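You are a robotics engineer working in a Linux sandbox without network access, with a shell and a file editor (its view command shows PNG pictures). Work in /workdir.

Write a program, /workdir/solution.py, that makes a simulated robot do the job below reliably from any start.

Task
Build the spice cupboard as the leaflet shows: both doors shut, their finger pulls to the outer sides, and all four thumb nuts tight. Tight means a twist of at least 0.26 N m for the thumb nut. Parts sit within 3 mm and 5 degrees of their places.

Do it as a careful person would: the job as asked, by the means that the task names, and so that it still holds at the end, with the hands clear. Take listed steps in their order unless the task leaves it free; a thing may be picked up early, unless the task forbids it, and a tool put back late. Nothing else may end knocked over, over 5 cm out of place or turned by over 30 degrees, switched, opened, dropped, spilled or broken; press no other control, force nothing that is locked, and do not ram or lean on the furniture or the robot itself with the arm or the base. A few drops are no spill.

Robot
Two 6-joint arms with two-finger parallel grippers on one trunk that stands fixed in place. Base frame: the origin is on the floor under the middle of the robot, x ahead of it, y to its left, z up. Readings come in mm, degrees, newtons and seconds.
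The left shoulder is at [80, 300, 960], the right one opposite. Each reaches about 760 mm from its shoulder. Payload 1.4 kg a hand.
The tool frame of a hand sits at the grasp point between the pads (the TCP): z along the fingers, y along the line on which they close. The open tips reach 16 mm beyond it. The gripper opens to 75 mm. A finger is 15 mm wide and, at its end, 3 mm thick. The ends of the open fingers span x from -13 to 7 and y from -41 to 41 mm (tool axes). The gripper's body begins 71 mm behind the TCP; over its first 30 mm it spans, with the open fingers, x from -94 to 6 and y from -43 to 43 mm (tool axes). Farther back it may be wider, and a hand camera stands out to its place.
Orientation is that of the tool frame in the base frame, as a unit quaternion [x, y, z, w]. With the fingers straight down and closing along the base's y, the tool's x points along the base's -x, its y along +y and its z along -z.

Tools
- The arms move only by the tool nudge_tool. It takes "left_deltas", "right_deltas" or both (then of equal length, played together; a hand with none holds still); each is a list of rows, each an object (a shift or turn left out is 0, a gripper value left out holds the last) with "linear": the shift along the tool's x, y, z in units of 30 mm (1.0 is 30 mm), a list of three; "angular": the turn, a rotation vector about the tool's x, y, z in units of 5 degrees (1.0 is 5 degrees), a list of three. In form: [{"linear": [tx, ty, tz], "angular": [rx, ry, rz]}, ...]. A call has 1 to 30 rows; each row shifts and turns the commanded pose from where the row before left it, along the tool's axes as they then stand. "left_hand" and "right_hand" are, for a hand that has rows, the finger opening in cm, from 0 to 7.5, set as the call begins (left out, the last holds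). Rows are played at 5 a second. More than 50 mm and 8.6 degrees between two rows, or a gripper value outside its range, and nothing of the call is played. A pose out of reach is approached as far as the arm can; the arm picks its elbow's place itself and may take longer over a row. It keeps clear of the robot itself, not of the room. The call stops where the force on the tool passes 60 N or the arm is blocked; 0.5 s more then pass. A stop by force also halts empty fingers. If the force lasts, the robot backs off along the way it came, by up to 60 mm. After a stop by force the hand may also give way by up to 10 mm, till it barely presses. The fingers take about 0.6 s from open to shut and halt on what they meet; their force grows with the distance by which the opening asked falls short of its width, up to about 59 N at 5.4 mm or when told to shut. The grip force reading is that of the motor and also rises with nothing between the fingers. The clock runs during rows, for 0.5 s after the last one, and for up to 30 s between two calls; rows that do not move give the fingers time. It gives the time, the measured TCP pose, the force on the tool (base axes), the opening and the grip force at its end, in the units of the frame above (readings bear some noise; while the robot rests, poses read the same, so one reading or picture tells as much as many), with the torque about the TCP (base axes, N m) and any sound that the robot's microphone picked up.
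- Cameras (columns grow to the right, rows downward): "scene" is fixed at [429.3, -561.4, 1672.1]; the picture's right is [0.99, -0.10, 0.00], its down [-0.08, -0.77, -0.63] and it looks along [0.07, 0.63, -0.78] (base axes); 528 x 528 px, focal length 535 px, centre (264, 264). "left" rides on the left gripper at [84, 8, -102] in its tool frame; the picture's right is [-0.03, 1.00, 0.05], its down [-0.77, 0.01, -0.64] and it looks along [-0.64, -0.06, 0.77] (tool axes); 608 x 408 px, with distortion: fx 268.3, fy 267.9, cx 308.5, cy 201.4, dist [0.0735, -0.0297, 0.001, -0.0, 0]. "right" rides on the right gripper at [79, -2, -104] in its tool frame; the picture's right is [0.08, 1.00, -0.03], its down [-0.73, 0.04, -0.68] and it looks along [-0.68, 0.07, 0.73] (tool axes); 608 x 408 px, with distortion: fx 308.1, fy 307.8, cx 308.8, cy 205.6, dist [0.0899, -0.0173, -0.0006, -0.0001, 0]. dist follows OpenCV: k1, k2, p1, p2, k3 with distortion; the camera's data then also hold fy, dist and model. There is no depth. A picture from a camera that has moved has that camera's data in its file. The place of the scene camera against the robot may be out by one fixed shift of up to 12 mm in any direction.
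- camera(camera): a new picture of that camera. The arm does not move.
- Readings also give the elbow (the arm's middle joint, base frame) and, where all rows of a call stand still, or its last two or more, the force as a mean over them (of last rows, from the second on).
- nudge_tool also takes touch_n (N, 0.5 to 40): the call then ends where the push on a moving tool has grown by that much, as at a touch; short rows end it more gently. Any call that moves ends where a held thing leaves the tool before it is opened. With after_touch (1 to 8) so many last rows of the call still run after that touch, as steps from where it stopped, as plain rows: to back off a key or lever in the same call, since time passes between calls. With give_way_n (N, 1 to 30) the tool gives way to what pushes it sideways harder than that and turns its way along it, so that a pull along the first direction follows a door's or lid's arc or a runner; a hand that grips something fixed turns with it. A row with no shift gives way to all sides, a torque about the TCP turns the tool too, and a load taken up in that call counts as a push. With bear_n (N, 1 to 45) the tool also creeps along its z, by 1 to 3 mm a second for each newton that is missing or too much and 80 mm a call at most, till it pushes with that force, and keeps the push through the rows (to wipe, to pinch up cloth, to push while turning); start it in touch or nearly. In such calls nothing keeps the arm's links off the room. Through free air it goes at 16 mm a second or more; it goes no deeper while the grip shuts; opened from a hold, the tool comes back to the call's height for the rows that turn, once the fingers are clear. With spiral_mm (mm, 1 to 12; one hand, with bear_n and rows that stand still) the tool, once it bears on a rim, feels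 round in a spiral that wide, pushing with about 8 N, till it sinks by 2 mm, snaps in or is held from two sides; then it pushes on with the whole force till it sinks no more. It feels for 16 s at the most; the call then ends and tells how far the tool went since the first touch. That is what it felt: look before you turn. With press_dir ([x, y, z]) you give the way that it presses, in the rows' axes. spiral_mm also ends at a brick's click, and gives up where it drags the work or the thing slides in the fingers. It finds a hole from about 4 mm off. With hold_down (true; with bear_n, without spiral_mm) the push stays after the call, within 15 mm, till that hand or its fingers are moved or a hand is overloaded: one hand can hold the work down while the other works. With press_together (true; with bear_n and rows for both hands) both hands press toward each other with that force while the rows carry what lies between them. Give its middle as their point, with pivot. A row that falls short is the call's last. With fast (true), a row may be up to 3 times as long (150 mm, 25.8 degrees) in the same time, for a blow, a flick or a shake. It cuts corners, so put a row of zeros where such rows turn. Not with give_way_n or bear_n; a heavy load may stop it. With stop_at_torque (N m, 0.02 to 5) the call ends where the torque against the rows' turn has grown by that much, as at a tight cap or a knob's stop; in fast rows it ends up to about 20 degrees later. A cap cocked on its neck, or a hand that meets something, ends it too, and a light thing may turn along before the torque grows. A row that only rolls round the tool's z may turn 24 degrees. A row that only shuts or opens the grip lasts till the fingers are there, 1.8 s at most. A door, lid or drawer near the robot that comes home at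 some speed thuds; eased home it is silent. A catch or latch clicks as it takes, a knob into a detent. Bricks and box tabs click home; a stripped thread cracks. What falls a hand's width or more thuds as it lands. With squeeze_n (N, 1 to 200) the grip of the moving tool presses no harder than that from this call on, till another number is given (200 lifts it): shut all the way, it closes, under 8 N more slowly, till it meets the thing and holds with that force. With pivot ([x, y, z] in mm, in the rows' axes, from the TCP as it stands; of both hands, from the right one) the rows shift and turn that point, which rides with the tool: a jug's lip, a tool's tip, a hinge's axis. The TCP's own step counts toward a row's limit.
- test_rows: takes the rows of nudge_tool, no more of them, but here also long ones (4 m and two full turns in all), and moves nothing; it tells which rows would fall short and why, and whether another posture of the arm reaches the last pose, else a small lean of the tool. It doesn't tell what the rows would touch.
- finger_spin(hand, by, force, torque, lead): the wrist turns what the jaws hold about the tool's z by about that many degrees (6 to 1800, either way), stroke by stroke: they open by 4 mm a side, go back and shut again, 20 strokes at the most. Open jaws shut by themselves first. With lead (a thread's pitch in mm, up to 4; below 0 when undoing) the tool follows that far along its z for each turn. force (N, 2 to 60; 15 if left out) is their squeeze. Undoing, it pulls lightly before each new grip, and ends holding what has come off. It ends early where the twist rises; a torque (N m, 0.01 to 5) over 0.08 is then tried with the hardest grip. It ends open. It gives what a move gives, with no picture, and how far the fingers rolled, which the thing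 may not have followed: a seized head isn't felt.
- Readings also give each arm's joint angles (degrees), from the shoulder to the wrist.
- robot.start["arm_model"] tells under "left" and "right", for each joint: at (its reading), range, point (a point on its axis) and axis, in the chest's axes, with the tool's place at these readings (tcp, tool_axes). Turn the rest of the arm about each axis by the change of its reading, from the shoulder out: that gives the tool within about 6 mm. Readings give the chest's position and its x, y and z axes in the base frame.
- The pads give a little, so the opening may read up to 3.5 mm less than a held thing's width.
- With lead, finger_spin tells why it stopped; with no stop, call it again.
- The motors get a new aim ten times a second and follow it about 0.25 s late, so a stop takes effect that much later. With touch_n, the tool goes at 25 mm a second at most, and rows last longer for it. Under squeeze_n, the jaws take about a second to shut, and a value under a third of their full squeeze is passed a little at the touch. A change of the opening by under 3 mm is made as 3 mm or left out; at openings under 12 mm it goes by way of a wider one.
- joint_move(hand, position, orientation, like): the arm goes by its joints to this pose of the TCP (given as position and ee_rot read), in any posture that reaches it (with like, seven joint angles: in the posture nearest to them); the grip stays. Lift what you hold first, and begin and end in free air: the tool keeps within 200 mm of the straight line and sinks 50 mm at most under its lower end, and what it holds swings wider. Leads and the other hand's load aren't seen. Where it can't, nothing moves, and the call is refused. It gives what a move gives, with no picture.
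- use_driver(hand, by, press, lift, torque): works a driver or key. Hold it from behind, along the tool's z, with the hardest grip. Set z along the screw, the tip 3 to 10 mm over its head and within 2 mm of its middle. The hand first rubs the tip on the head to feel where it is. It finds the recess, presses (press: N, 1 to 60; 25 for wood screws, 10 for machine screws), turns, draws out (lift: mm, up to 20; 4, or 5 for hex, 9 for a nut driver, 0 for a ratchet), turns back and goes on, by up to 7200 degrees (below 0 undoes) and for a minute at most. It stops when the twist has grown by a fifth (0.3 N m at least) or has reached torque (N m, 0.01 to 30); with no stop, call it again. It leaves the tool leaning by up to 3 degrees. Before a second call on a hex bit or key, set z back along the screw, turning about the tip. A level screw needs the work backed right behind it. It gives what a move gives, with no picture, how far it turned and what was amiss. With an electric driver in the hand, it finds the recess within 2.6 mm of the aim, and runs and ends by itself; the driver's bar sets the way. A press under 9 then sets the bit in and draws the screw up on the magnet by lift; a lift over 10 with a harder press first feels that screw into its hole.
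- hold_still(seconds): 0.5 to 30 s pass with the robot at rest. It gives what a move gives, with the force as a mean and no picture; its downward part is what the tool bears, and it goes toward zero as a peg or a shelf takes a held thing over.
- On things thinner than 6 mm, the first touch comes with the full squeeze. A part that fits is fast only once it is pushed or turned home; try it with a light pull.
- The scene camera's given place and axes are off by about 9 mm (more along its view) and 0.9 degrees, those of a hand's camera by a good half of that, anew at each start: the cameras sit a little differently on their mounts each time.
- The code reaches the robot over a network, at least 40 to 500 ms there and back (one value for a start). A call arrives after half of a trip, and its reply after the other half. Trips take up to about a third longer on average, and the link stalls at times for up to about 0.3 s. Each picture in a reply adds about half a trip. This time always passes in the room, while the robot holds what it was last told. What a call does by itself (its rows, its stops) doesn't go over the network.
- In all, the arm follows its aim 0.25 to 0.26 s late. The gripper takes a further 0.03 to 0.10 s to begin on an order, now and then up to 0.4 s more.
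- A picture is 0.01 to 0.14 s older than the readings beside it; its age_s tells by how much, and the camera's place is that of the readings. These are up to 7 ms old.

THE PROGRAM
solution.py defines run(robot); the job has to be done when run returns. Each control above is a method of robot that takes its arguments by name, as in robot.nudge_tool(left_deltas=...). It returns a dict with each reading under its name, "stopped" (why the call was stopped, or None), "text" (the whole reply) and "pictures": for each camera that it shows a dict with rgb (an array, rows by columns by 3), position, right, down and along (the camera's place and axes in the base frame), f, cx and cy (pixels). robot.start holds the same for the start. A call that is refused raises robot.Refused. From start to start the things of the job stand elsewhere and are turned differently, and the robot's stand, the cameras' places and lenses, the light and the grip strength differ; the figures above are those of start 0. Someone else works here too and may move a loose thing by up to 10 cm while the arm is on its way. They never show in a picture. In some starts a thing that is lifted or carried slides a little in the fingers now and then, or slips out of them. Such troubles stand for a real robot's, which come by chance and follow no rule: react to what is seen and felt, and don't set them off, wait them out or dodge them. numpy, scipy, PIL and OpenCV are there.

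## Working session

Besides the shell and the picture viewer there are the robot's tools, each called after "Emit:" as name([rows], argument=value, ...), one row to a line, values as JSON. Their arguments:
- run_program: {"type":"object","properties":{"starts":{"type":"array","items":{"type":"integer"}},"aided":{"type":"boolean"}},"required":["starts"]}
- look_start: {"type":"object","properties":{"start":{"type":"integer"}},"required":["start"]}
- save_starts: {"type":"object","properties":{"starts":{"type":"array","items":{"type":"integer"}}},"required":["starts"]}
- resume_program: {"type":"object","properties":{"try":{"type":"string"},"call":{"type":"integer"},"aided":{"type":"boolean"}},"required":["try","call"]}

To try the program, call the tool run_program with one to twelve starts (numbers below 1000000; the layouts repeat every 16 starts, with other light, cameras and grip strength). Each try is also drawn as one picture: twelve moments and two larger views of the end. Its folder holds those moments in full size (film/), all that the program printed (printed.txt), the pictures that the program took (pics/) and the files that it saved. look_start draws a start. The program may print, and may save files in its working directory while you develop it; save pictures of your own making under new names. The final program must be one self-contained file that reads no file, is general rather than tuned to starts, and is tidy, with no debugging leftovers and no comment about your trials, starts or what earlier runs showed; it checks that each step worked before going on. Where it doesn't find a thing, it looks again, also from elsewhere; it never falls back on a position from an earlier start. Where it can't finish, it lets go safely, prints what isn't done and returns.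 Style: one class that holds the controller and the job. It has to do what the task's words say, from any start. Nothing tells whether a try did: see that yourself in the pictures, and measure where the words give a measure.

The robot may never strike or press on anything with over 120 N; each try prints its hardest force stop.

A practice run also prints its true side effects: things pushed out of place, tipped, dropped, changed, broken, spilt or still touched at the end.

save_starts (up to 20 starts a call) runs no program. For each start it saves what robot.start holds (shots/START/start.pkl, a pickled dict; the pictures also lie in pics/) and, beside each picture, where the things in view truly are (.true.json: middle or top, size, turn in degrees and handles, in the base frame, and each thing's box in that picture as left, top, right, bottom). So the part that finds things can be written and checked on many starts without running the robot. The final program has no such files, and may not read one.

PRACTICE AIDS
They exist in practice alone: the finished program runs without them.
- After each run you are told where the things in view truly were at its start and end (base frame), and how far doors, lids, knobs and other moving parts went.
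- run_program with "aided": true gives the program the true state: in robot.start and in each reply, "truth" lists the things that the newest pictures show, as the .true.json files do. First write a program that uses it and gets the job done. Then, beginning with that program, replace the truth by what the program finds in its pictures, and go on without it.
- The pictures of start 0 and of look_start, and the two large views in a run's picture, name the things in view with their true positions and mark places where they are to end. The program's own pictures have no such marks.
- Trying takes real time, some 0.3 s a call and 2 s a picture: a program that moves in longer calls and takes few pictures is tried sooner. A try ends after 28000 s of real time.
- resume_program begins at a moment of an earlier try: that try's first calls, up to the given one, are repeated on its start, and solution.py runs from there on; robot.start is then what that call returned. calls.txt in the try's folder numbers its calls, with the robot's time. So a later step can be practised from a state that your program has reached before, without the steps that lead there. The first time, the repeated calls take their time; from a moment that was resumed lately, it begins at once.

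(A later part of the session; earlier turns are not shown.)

Emit:
run_program(starts=[160,161,162,163,164,165,166,167,168,169], aided=false)

```text
start 160: the program ran to its end; ended at 3849 s after 1548 calls; force stops 0; side effects: none; picture: runs/027_start160/film.png
truly, at the start (base frame, mm): double track middle [559.0, 469.0, 739.0], turned -82.0 degrees; short plank middle [344.0, 441.0, 769.0], turned -165.0 degrees; short plank middle [355.0, 402.0, 769.0], turned -165.0 degrees; short plank middle [366.0, 363.0, 769.0], turned -165.0 degrees; notched shelf middle [433.0, 91.0, 746.0], turned -72.0 degrees; short plank middle [376.0, 323.0, 769.0], turned -165.0 degrees; long plank middle [442.0, 456.0, 769.0], turned 91.0 degrees; long plank middle [485.0, 457.0, 769.0], turned 91.0 degrees; cabinet top middle [717.0, -167.0, 759.0], turned 10.0 degrees; sliding door middle [322.0, 523.0, 802.0], turned 15.0 degrees; sliding door middle [333.0, 484.0, 802.0], turned 15.0 degrees; corner post middle [485.0, -92.0, 806.0], turned 106.0 degrees; hanging rail middle [714.0, 530.0, 747.0], turned -132.0 degrees; corner post middle [501.0, -146.0, 806.0], turned 107.0 degrees; corner post middle [517.0, -200.0, 806.0], turned 106.0 degrees; corner post middle [532.0, -254.0, 806.0], turned 106.0 degrees
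truly, at the end (base frame, mm): double track middle [556.0, 127.0, 764.0], turned 103.0 degrees; short plank middle [577.0, 252.0, 858.0], turned -167.0 degrees; short plank middle [630.0, 25.0, 858.0], turned -167.0 degrees; short plank middle [577.0, 252.0, 788.0], turned -167.0 degrees; notched shelf middle [612.0, 141.0, 831.0], turned -77.0 degrees; short plank middle [630.0, 25.0, 788.0], turned -167.0 degrees; cabinet top middle [604.0, 139.0, 898.0], turned -77.0 degrees; sliding door middle [542.0, 179.0, 824.0], turned -77.0 degrees; sliding door middle [571.0, 77.0, 824.0], turned 103.0 degrees; corner post middle [624.0, 264.0, 822.0], turned -165.0 degrees; hanging rail middle [651.0, 151.0, 912.0], turned -77.0 degrees; corner post middle [530.0, 242.0, 822.0], turned -167.0 degrees; corner post middle [582.0, 14.0, 822.0], turned 103.0 degrees; corner post middle [677.0, 37.0, 822.0], turned 105.0 degrees; thumb nut middle [624.0, 264.0, 907.0], turned -98.0 degrees; thumb nut middle [677.0, 37.0, 907.0], turned -56.0 degrees
A nut is tight: its twist read 0.57 N m.
A nut is tight: its twist read 0.71 N m.
A nut is tight: its twist read 0.57 N m.
A nut is tight: its twist read 0.84 N m.
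The cupboard is built.

start 161: the program ran to its end; ended at 3235 s after 1301 calls; force stops 0; side effects: none; picture: runs/027_start161/film.png
truly, at the start (base frame, mm): double track middle [600.0, 339.0, 731.0], turned -90.0 degrees; short plank middle [358.0, 383.0, 763.0], turned 175.0 degrees; short plank middle [355.0, 339.0, 763.0], turned 175.0 degrees; short plank middle [351.0, 295.0, 763.0], turned 175.0 degrees; notched shelf middle [334.0, 3.0, 738.0], turned 95.0 degrees; short plank middle [347.0, 251.0, 763.0], turned 175.0 degrees; long plank middle [482.0, 362.0, 763.0], turned 74.0 degrees; long plank middle [527.0, 349.0, 763.0], turned 74.0 degrees; cabinet top middle [611.0, -419.0, 755.0], turned 64.0 degrees; sliding door middle [366.0, 475.0, 799.0], turned -5.0 degrees; sliding door middle [362.0, 431.0, 799.0], turned -5.0 degrees; corner post middle [496.0, -224.0, 803.0], turned 73.0 degrees; hanging rail middle [641.0, 341.0, 739.0], turned -91.0 degrees; corner post middle [481.0, -283.0, 803.0], turned 76.0 degrees; corner post middle [466.0, -342.0, 803.0], turned 76.0 degrees; corner post middle [451.0, -401.0, 803.0], turned 76.0 degrees
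truly, at the end (base frame, mm): double track middle [465.0, 8.0, 758.0], turned -93.0 degrees; short plank middle [524.0, 131.0, 860.0], turned 177.0 degrees; short plank middle [511.0, -120.0, 860.0], turned 177.0 degrees; short plank middle [523.0, 131.0, 784.0], turned 177.0 degrees; notched shelf middle [526.0, 4.0, 831.0], turned -93.0 degrees; short plank middle [510.0, -121.0, 784.0], turned -3.0 degrees; cabinet top middle [518.0, 5.0, 903.0], turned -93.0 degrees; sliding door middle [465.0, 65.0, 823.0], turned -93.0 degrees; sliding door middle [464.0, -50.0, 823.0], turned 87.0 degrees; corner post middle [576.0, 129.0, 821.0], turned 89.0 degrees; hanging rail middle [571.0, 2.0, 918.0], turned -93.0 degrees; corner post middle [563.0, -124.0, 821.0], turned 87.0 degrees; corner post middle [471.0, 134.0, 821.0], turned 177.0 degrees; corner post middle [458.0, -118.0, 821.0], turned 177.0 degrees; thumb nut middle [576.0, 129.0, 913.0], turned 101.0 degrees; thumb nut middle [563.0, -123.0, 913.0], turned 99.0 degrees
Trying again, as there is no way for the right arm.
A nut is tight: its twist read 0.63 N m.
A nut is tight: its twist read 0.59 N m.
A nut is tight: its twist read 0.58 N m.
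A nut is tight: its twist read 0.57 N m.
The cupboard is built.

start 162: the program ran to its end; ended at 3472 s after 1304 calls; force stops 0; side effects: none; picture: runs/027_start162/film.png
truly, at the start (base frame, mm): double track middle [738.0, 419.0, 745.0], turned -53.0 degrees; short plank middle [326.0, 416.0, 775.0], turned -170.0 degrees; short plank middle [333.0, 376.0, 775.0], turned -170.0 degrees; short plank middle [340.0, 336.0, 775.0], turned -170.0 degrees; notched shelf middle [367.0, 77.0, 752.0], turned 78.0 degrees; short plank middle [346.0, 295.0, 775.0], turned -170.0 degrees; long plank middle [470.0, 433.0, 775.0], turned 97.0 degrees; long plank middle [513.0, 438.0, 775.0], turned 97.0 degrees; cabinet top middle [594.0, -208.0, 767.0], turned -74.0 degrees; sliding door middle [312.0, 500.0, 809.0], turned 10.0 degrees; sliding door middle [319.0, 460.0, 809.0], turned 10.0 degrees; corner post middle [416.0, -161.0, 812.0], turned 102.0 degrees; hanging rail middle [590.0, 403.0, 753.0], turned -79.0 degrees; corner post middle [428.0, -216.0, 812.0], turned 15.0 degrees; corner post middle [440.0, -271.0, 812.0], turned 14.0 degrees; corner post middle [452.0, -326.0, 812.0], turned 102.0 degrees
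truly, at the end (base frame, mm): double track middle [488.0, 91.0, 771.0], turned -85.0 degrees; short plank middle [525.0, 212.0, 865.0], turned -175.0 degrees; short plank middle [526.0, 212.0, 795.0], turned -174.0 degrees; notched shelf middle [545.0, 96.0, 838.0], turned -84.0 degrees; cabinet top middle [537.0, 96.0, 905.0], turned -84.0 degrees; sliding door middle [480.0, 142.0, 831.0], turned -85.0 degrees; sliding door middle [496.0, 39.0, 831.0], turned 95.0 degrees; corner post middle [574.0, 217.0, 829.0], turned -174.0 degrees; hanging rail middle [585.0, 100.0, 919.0], turned -84.0 degrees; corner post middle [476.0, 207.0, 829.0], turned 96.0 degrees; corner post middle [500.0, -26.0, 829.0], turned -174.0 degrees; thumb nut middle [573.0, 217.0, 914.0], turned -165.0 degrees; thumb nut middle [596.0, -16.0, 914.0], turned -168.0 degrees; thumb nut middle [476.0, 208.0, 912.0], turned -139.0 degrees; thumb nut middle [499.0, -25.0, 912.0], turned -21.0 degrees; plank holder middle [330.0, 396.0, 750.0], turned -80.0 degrees
A nut is tight: its twist read 0.74 N m.
A nut is tight: its twist read 0.72 N m.
A nut is tight: its twist read 0.57 N m.
A nut is tight: its twist read 0.65 N m.
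The cupboard is built.

start 163: the program ran to its end; ended at 1033 s after 414 calls; force stops 0; side effects: none; picture: runs/027_start163/film.png
truly, at the start (base frame, mm): double track middle [783.0, 367.0, 728.0], turned 80.0 degrees; short plank middle [319.0, 338.0, 757.0], turned 175.0 degrees; short plank middle [315.0, 298.0, 757.0], turned 175.0 degrees; short plank middle [312.0, 259.0, 757.0], turned 175.0 degrees; notched shelf middle [327.0, 3.0, 735.0], turned -100.0 degrees; short plank middle [309.0, 219.0, 757.0], turned 175.0 degrees; long plank middle [446.0, 324.0, 757.0], turned 91.0 degrees; long plank middle [487.0, 325.0, 757.0], turned 91.0 degrees; cabinet top middle [550.0, -295.0, 750.0], turned -178.0 degrees; sliding door middle [325.0, 420.0, 789.0], turned -5.0 degrees; sliding door middle [322.0, 380.0, 789.0], turned -5.0 degrees; corner post middle [372.0, -171.0, 793.0], turned 86.0 degrees; hanging rail middle [632.0, 333.0, 736.0], turned -84.0 degrees; corner post middle [368.0, -225.0, 793.0], turned 86.0 degrees; corner post middle [364.0, -280.0, 793.0], turned 86.0 degrees; corner post middle [360.0, -334.0, 793.0], turned 86.0 degrees
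truly, at the end (base frame, mm): double track middle [783.0, 367.0, 728.0], turned 80.0 degrees; short plank middle [319.0, 338.0, 757.0], turned 175.0 degrees; short plank middle [524.0, 162.0, 776.0], turned -179.0 degrees; short plank middle [312.0, 259.0, 757.0], turned 175.0 degrees; notched shelf middle [327.0, 3.0, 735.0], turned -100.0 degrees; short plank middle [527.0, -65.0, 776.0], turned -179.0 degrees; long plank middle [445.0, 324.0, 757.0], turned 91.0 degrees; long plank middle [573.0, 50.0, 776.0], turned -89.0 degrees; cabinet top middle [550.0, -295.0, 750.0], turned -178.0 degrees; sliding door middle [325.0, 420.0, 789.0], turned -5.0 degrees; sliding door middle [322.0, 381.0, 789.0], turned -5.0 degrees; corner post middle [571.0, 163.0, 809.0], turned -177.0 degrees; hanging rail middle [632.0, 333.0, 736.0], turned -84.0 degrees; corner post middle [575.0, -64.0, 809.0], turned 1.0 degrees; corner post middle [477.0, 161.0, 809.0], turned 179.0 degrees; corner post middle [480.0, -65.0, 809.0], turned 91.0 degrees
Trying again, as the track is out of reach.
Trying again, as the track is out of reach.
Trying again, as the track is out of reach.
Trying again, as the track did not come between the fingers.
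Trying again, as the track is out of reach.
Trying again, as the track is out of reach.
Trying again, as the track is out of reach.
Stopped: the track is out of reach.
Not done: track, shelf, long plank, short plank, short plank, door, door, top, rail, nut, nut, nut, nut.

start 164: the program ran to its end; ended at 11250 s after 4515 calls; force stops 0; side effects: sc door2 is still touched; picture: runs/027_start164/film.png
truly, at the start (base frame, mm): double track middle [522.0, 139.0, 731.0], turned -173.0 degrees; short plank middle [378.0, 332.0, 760.0], turned -175.0 degrees; short plank middle [381.0, 292.0, 760.0], turned -175.0 degrees; short plank middle [385.0, 252.0, 760.0], turned -175.0 degrees; notched shelf middle [372.0, -32.0, 737.0], turned -91.0 degrees; short plank middle [389.0, 212.0, 760.0], turned -175.0 degrees; long plank middle [481.0, 326.0, 760.0], turned 85.0 degrees; long plank middle [523.0, 322.0, 760.0], turned 85.0 degrees; cabinet top middle [577.0, -396.0, 755.0], turned -89.0 degrees; sliding door middle [370.0, 414.0, 793.0], turned 5.0 degrees; sliding door middle [374.0, 375.0, 793.0], turned 5.0 degrees; corner post middle [441.0, -252.0, 796.0], turned 87.0 degrees; hanging rail middle [732.0, 282.0, 738.0], turned 47.0 degrees; corner post middle [438.0, -307.0, 796.0], turned 87.0 degrees; corner post middle [435.0, -362.0, 796.0], turned 87.0 degrees; corner post middle [432.0, -417.0, 796.0], turned 87.0 degrees
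truly, at the end (base frame, mm): double track middle [523.0, -30.0, 756.0], turned 90.0 degrees; short plank middle [570.0, 84.0, 848.0], turned 180.0 degrees; short plank middle [570.0, -145.0, 848.0], turned 0.0 degrees; short plank middle [569.0, 84.0, 779.0], turned -180.0 degrees; notched shelf middle [578.0, -31.0, 821.0], turned -90.0 degrees; short plank middle [570.0, -145.0, 779.0], turned 180.0 degrees; long plank middle [617.0, -31.0, 848.0], turned -90.0 degrees; long plank middle [617.0, -31.0, 779.0], turned -90.0 degrees; cabinet top middle [577.0, -396.0, 755.0], turned -89.0 degrees; sliding door middle [370.0, 414.0, 793.0], turned 5.0 degrees; sliding door middle [525.0, -73.0, 844.0], turned 90.0 degrees; corner post middle [617.0, 83.0, 813.0], turned -180.0 degrees; hanging rail middle [732.0, 282.0, 738.0], turned 47.0 degrees; corner post middle [617.0, -145.0, 813.0], turned 91.0 degrees; corner post middle [522.0, -145.0, 813.0], turned -180.0 degrees; corner post middle [522.0, 84.0, 813.0], turned 90.0 degrees
Trying again, as the door does not go in.
Trying again, as the door does not go in.
Trying again, as the door does not go in.
Trying again, as the door does not go in.
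Trying again, as the door does not go in.
Trying again, as the door does not go in.
Trying again, as the door does not go in.
Stopped: the door does not go in.
The right hand stays where it is: there is no room to lay the door down.
Not done: door, door, top, rail, nut, nut, nut, nut.

start 165: the program ran to its end; ended at 827 s after 370 calls; force stops 0; side effects: none; picture: runs/027_start165/film.png
truly, at the start (base frame, mm): double track middle [375.0, 255.0, 746.0], turned -71.0 degrees; short plank middle [225.0, 440.0, 777.0], turned -167.0 degrees; short plank middle [235.0, 398.0, 777.0], turned -167.0 degrees; short plank middle [245.0, 357.0, 777.0], turned -167.0 degrees; notched shelf middle [330.0, 126.0, 753.0], turned 115.0 degrees; short plank middle [255.0, 316.0, 777.0], turned -167.0 degrees; long plank middle [340.0, 505.0, 777.0], turned 118.0 degrees; long plank middle [380.0, 526.0, 777.0], turned 118.0 degrees; cabinet top middle [564.0, -101.0, 770.0], turned -70.0 degrees; sliding door middle [205.0, 525.0, 811.0], turned 13.0 degrees; sliding door middle [215.0, 484.0, 811.0], turned 13.0 degrees; corner post middle [414.0, -70.0, 815.0], turned -70.0 degrees; hanging rail middle [583.0, 545.0, 754.0], turned -21.0 degrees; corner post middle [433.0, -126.0, 815.0], turned 109.0 degrees; corner post middle [453.0, -181.0, 815.0], turned 21.0 degrees; corner post middle [472.0, -236.0, 815.0], turned 109.0 degrees
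truly, at the end (base frame, mm): double track middle [375.0, 255.0, 746.0], turned -71.0 degrees; short plank middle [225.0, 440.0, 777.0], turned -167.0 degrees; short plank middle [235.0, 398.0, 777.0], turned -167.0 degrees; short plank middle [521.0, 88.0, 797.0], turned 15.0 degrees; notched shelf middle [330.0, 126.0, 753.0], turned 115.0 degrees; short plank middle [255.0, 316.0, 777.0], turned -167.0 degrees; long plank middle [340.0, 505.0, 777.0], turned 118.0 degrees; long plank middle [539.0, 218.0, 797.0], turned -76.0 degrees; cabinet top middle [564.0, -101.0, 770.0], turned -70.0 degrees; sliding door middle [205.0, 525.0, 811.0], turned 13.0 degrees; sliding door middle [215.0, 484.0, 811.0], turned 13.0 degrees; corner post middle [509.0, 336.0, 832.0], turned 15.0 degrees; hanging rail middle [583.0, 545.0, 754.0], turned -21.0 degrees; corner post middle [570.0, 101.0, 832.0], turned 105.0 degrees; corner post middle [411.0, 310.0, 832.0], turned 105.0 degrees; corner post middle [472.0, 76.0, 832.0], turned 105.0 degrees
Trying again, as the short plank has moved away.
Trying again, as the short plank has moved away.
Trying again, as the short plank has moved away.
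Trying again, as the short plank has moved away.
Trying again, as the short plank has moved away.
Trying again, as the short plank has moved away.
Trying again, as the short plank has moved away.
Stopped: the short plank has moved away.
Not done: short plank, track, shelf, long plank, short plank, short plank, door, door, top, rail, nut, nut, nut, nut.

start 166: the program ran to its end; ended at 4511 s after 1704 calls; force stops 0; side effects: none; picture: runs/027_start166/film.png
truly, at the start (base frame, mm): double track middle [596.0, 362.0, 732.0], turned -85.0 degrees; short plank middle [397.0, 376.0, 764.0], turned -177.0 degrees; short plank middle [400.0, 332.0, 764.0], turned -177.0 degrees; short plank middle [402.0, 288.0, 764.0], turned -177.0 degrees; notched shelf middle [382.0, 71.0, 739.0], turned -99.0 degrees; short plank middle [404.0, 244.0, 764.0], turned -177.0 degrees; long plank middle [497.0, 351.0, 764.0], turned 91.0 degrees; long plank middle [543.0, 352.0, 764.0], turned 91.0 degrees; cabinet top middle [674.0, -325.0, 757.0], turned -83.0 degrees; sliding door middle [392.0, 466.0, 800.0], turned 3.0 degrees; sliding door middle [395.0, 423.0, 800.0], turned 3.0 degrees; corner post middle [470.0, -175.0, 804.0], turned 85.0 degrees; hanging rail middle [653.0, 358.0, 740.0], turned -85.0 degrees; corner post middle [464.0, -235.0, 804.0], turned 85.0 degrees; corner post middle [459.0, -296.0, 804.0], turned 85.0 degrees; corner post middle [453.0, -356.0, 804.0], turned -92.0 degrees
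truly, at the end (base frame, mm): double track middle [517.0, 19.0, 759.0], turned -87.0 degrees; short plank middle [561.0, 146.0, 860.0], turned -176.0 degrees; short plank middle [576.0, -104.0, 860.0], turned 4.0 degrees; short plank middle [561.0, 146.0, 785.0], turned -177.0 degrees; notched shelf middle [577.0, 21.0, 831.0], turned -87.0 degrees; short plank middle [576.0, -104.0, 785.0], turned -177.0 degrees; cabinet top middle [569.0, 20.0, 903.0], turned -87.0 degrees; sliding door middle [510.0, 75.0, 824.0], turned -87.0 degrees; sliding door middle [522.0, -38.0, 824.0], turned 93.0 degrees; corner post middle [613.0, 149.0, 821.0], turned 92.0 degrees; hanging rail middle [621.0, 23.0, 918.0], turned -87.0 degrees; corner post middle [628.0, -101.0, 821.0], turned 95.0 degrees; corner post middle [509.0, 143.0, 821.0], turned -177.0 degrees; corner post middle [524.0, -108.0, 821.0], turned -87.0 degrees; thumb nut middle [613.0, 149.0, 913.0], turned -31.0 degrees; thumb nut middle [628.0, -101.0, 913.0], turned 107.0 degrees
A nut is tight: its twist read 0.55 N m.
A nut is tight: its twist read 0.83 N m.
A nut is tight: its twist read 0.58 N m.
A nut is tight: its twist read 0.59 N m.
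The cupboard is built.

start 167: the program ran to its end; ended at 4576 s after 2014 calls; force stops 0; side effects: none; picture: runs/027_start167/film.png
truly, at the start (base frame, mm): double track middle [663.0, 329.0, 735.0], turned -113.0 degrees; short plank middle [403.0, 323.0, 766.0], turned 173.0 degrees; short plank middle [398.0, 281.0, 766.0], turned 173.0 degrees; short plank middle [393.0, 239.0, 766.0], turned 173.0 degrees; notched shelf middle [381.0, -50.0, 742.0], turned 93.0 degrees; short plank middle [387.0, 197.0, 766.0], turned 173.0 degrees; long plank middle [539.0, 324.0, 766.0], turned 75.0 degrees; long plank middle [582.0, 313.0, 766.0], turned 75.0 degrees; cabinet top middle [624.0, -429.0, 758.0], turned -155.0 degrees; sliding door middle [413.0, 410.0, 801.0], turned -7.0 degrees; sliding door middle [408.0, 368.0, 801.0], turned -7.0 degrees; corner post middle [433.0, -285.0, 804.0], turned 69.0 degrees; hanging rail middle [785.0, 287.0, 743.0], turned 109.0 degrees; corner post middle [413.0, -340.0, 804.0], turned 69.0 degrees; corner post middle [392.0, -395.0, 804.0], turned 69.0 degrees; corner post middle [371.0, -449.0, 804.0], turned 69.0 degrees
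truly, at the end (base frame, mm): double track middle [528.0, -16.0, 761.0], turned 83.0 degrees; short plank middle [564.0, -141.0, 859.0], turned -7.0 degrees; notched shelf middle [586.0, -23.0, 831.0], turned -96.0 degrees; short plank middle [565.0, -141.0, 786.0], turned -7.0 degrees; cabinet top middle [578.0, -20.0, 900.0], turned -97.0 degrees; sliding door middle [531.0, 39.0, 824.0], turned -97.0 degrees; sliding door middle [525.0, -70.0, 824.0], turned 83.0 degrees; hanging rail middle [628.0, -27.0, 915.0], turned -96.0 degrees; corner post middle [614.0, -147.0, 822.0], turned 85.0 degrees; corner post middle [541.0, 105.0, 822.0], turned -7.0 degrees; corner post middle [514.0, -136.0, 822.0], turned 84.0 degrees; thumb nut middle [641.0, 94.0, 910.0], turned -58.0 degrees; thumb nut middle [614.0, -147.0, 910.0], turned 152.0 degrees; thumb nut middle [541.0, 105.0, 907.0], turned 153.0 degrees; thumb nut middle [514.0, -135.0, 907.0], turned 114.0 degrees; post board middle [371.0, -355.0, 740.0], turned -110.0 degrees
Trying again, as the shelf has slipped out of the fingers.
Trying again, as the door does not go in.
Trying again, as the door does not go in.
A nut is tight: its twist read 0.56 N m.
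A nut is tight: its twist read 0.68 N m.
A nut is tight: its twist read 0.71 N m.
A nut is tight: its twist read 0.63 N m.
The cupboard is built.

start 168: the program ran to its end; ended at 3006 s after 1245 calls; force stops 0; side effects: none; picture: runs/027_start168/film.png
truly, at the start (base frame, mm): double track middle [647.0, 297.0, 732.0], turned -92.0 degrees; short plank middle [416.0, 301.0, 761.0], turned 173.0 degrees; short plank middle [421.0, 261.0, 761.0], turned 173.0 degrees; short plank middle [417.0, 222.0, 761.0], turned 173.0 degrees; notched shelf middle [385.0, 7.0, 738.0], turned -93.0 degrees; short plank middle [412.0, 183.0, 761.0], turned 173.0 degrees; long plank middle [523.0, 290.0, 761.0], turned 86.0 degrees; long plank middle [564.0, 287.0, 761.0], turned 86.0 degrees; cabinet top middle [661.0, -408.0, 751.0], turned 63.0 degrees; sliding door middle [435.0, 382.0, 793.0], turned -7.0 degrees; sliding door middle [430.0, 343.0, 793.0], turned -7.0 degrees; corner post middle [362.0, -187.0, 797.0], turned 91.0 degrees; hanging rail middle [697.0, 215.0, 739.0], turned -111.0 degrees; corner post middle [363.0, -241.0, 797.0], turned 91.0 degrees; corner post middle [364.0, -296.0, 797.0], turned 91.0 degrees; corner post middle [364.0, -350.0, 797.0], turned 91.0 degrees
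truly, at the end (base frame, mm): double track middle [485.0, -1.0, 756.0], turned -102.0 degrees; short plank middle [507.0, -122.0, 847.0], turned 168.0 degrees; notched shelf middle [539.0, -13.0, 821.0], turned -102.0 degrees; short plank middle [507.0, -121.0, 780.0], turned 168.0 degrees; cabinet top middle [530.0, -11.0, 886.0], turned -102.0 degrees; sliding door middle [493.0, 50.0, 815.0], turned -102.0 degrees; sliding door middle [477.0, -52.0, 815.0], turned 78.0 degrees; hanging rail middle [578.0, -21.0, 900.0], turned -102.0 degrees; corner post middle [553.0, -131.0, 812.0], turned -11.0 degrees; corner post middle [508.0, 109.0, 812.0], turned 168.0 degrees; corner post middle [461.0, -112.0, 812.0], turned 167.0 degrees; thumb nut middle [600.0, 90.0, 895.0], turned -173.0 degrees; thumb nut middle [553.0, -131.0, 895.0], turned -156.0 degrees; thumb nut middle [508.0, 109.0, 892.0], turned -47.0 degrees; thumb nut middle [461.0, -112.0, 892.0], turned 12.0 degrees; polish sprayer middle [363.0, -556.0, 786.0], turned -117.0 degrees
A nut is tight: its twist read 0.58 N m.
A nut is tight: its twist read 0.59 N m.
A nut is tight: its twist read 0.57 N m.
A nut is tight: its twist read 0.59 N m.
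The cupboard is built.

start 169: the program ran to its end; ended at 3018 s after 1267 calls; force stops 0; side effects: none; picture: runs/027_start169/film.png
truly, at the start (base frame, mm): double track middle [518.0, 365.0, 743.0], turned -89.0 degrees; short plank middle [272.0, 388.0, 772.0], turned -166.0 degrees; short plank middle [282.0, 350.0, 772.0], turned -166.0 degrees; short plank middle [292.0, 312.0, 772.0], turned -166.0 degrees; notched shelf middle [312.0, 41.0, 749.0], turned -86.0 degrees; short plank middle [302.0, 274.0, 772.0], turned -166.0 degrees; long plank middle [386.0, 347.0, 772.0], turned 115.0 degrees; long plank middle [424.0, 364.0, 772.0], turned 115.0 degrees; cabinet top middle [618.0, -348.0, 764.0], turned 52.0 degrees; sliding door middle [252.0, 468.0, 804.0], turned 14.0 degrees; sliding door middle [262.0, 430.0, 804.0], turned 14.0 degrees; corner post middle [391.0, -202.0, 808.0], turned 94.0 degrees; hanging rail middle [634.0, 406.0, 750.0], turned -62.0 degrees; corner post middle [394.0, -256.0, 808.0], turned 94.0 degrees; corner post middle [398.0, -311.0, 808.0], turned 94.0 degrees; corner post middle [402.0, -365.0, 808.0], turned 94.0 degrees
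truly, at the end (base frame, mm): double track middle [446.0, 44.0, 767.0], turned -82.0 degrees; short plank middle [509.0, -61.0, 858.0], turned -172.0 degrees; cabinet top middle [493.0, 51.0, 897.0], turned -82.0 degrees; sliding door middle [438.0, 94.0, 826.0], turned -83.0 degrees; sliding door middle [456.0, -7.0, 826.0], turned 98.0 degrees; hanging rail middle [540.0, 57.0, 911.0], turned -82.0 degrees; corner post middle [430.0, 156.0, 823.0], turned 99.0 degrees; corner post middle [461.0, -68.0, 823.0], turned 98.0 degrees; corner post middle [555.0, -55.0, 823.0], turned -172.0 degrees; thumb nut middle [524.0, 169.0, 906.0], turned 85.0 degrees; thumb nut middle [555.0, -55.0, 906.0], turned -112.0 degrees; thumb nut middle [431.0, 156.0, 903.0], turned 1.0 degrees; thumb nut middle [462.0, -68.0, 903.0], turned -72.0 degrees; plank holder middle [277.0, 369.0, 748.0], turned -76.0 degrees; post board middle [363.0, -283.0, 748.0], turned -86.0 degrees; long plank holder middle [404.0, 356.0, 748.0], turned -65.0 degrees
Trying again, as the rail is not seen where it should be.
A nut is tight: its twist read 0.61 N m.
A nut is tight: its twist read 0.58 N m.
A nut is tight: its twist read 0.66 N m.
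A nut is tight: its twist read 0.56 N m.
The cupboard is built.
```

```bash
cd /workdir && ls && ls src dev && wc -l src/*.py solution.py && df -h . && du -sh runs
```

```text
build.py
dev
e1.py
e2.py
e3.py
e4.py
final_v1.py
lg.sh
nuts.py
par.sh
pics
runs
shots
sm.py
solution.py
src
src_v1
src_v10
src_v11
src_v2
src_v3
src_v4
src_v5
src_v6
src_v7
src_v8
src_v9
st.sh
stack.py
start0
sv.py
t1.py
t10.py
t11.py
t12.py
t13.py
t14.py
t15.py
t16.py
t17.py
t18.py
t19.py
t2.py
t20.py
t21.py
t22.py
t23.py
t24.py
t25.py
t26.py
t27.py
t28.py
t29.py
t3.py
t30.py
t31.py
t32.py
t33.py
t34.py
t35.py
t36.py
t37.py
t38.py
t39.py
t4.py
t40.py
t41.py
t42.py
t43.py
t44.py
t45.py
t46.py
t47.py
t48.py
t49.py
t5.py
t50.py
t51.py
t52.py
t53.py
t54.py
t55.py
t56.py
t57.py
t58.py
t59.py
t6.py
t60.py
t61.py
t62.py
t63.py
t64.py
t65.py
t7.py
t73.py
t75.py
t76.py
t77.py
t78.py
t8.py
t9.py
tm.py
v
wrap.py
dev:
__pycache__
built.py
crop.py
ed.py
fake.py
harness_full.py
hooks.py
kin.py
mont.py
off.py
replay.py
sol_job.py

src:
00_head.py
05_shapes.py
07_holds.py
10_state.py
20_vision.py
25_find.py
30_motion.py
40_plan.py
50_job.py
   160 src/00_head.py
   236 src/05_shapes.py
   100 src/07_holds.py
   220 src/10_state.py
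   254 src/20_vision.py
   457 src/25_find.py
   220 src/30_motion.py
   162 src/40_plan.py
   544 src/50_job.py
  2324 solution.py
  4677 total
Filesystem      Size  Used Avail Use% Mounted on
/dev/vda        252G  4.0G   78G   5% /
2.2G	runs
```

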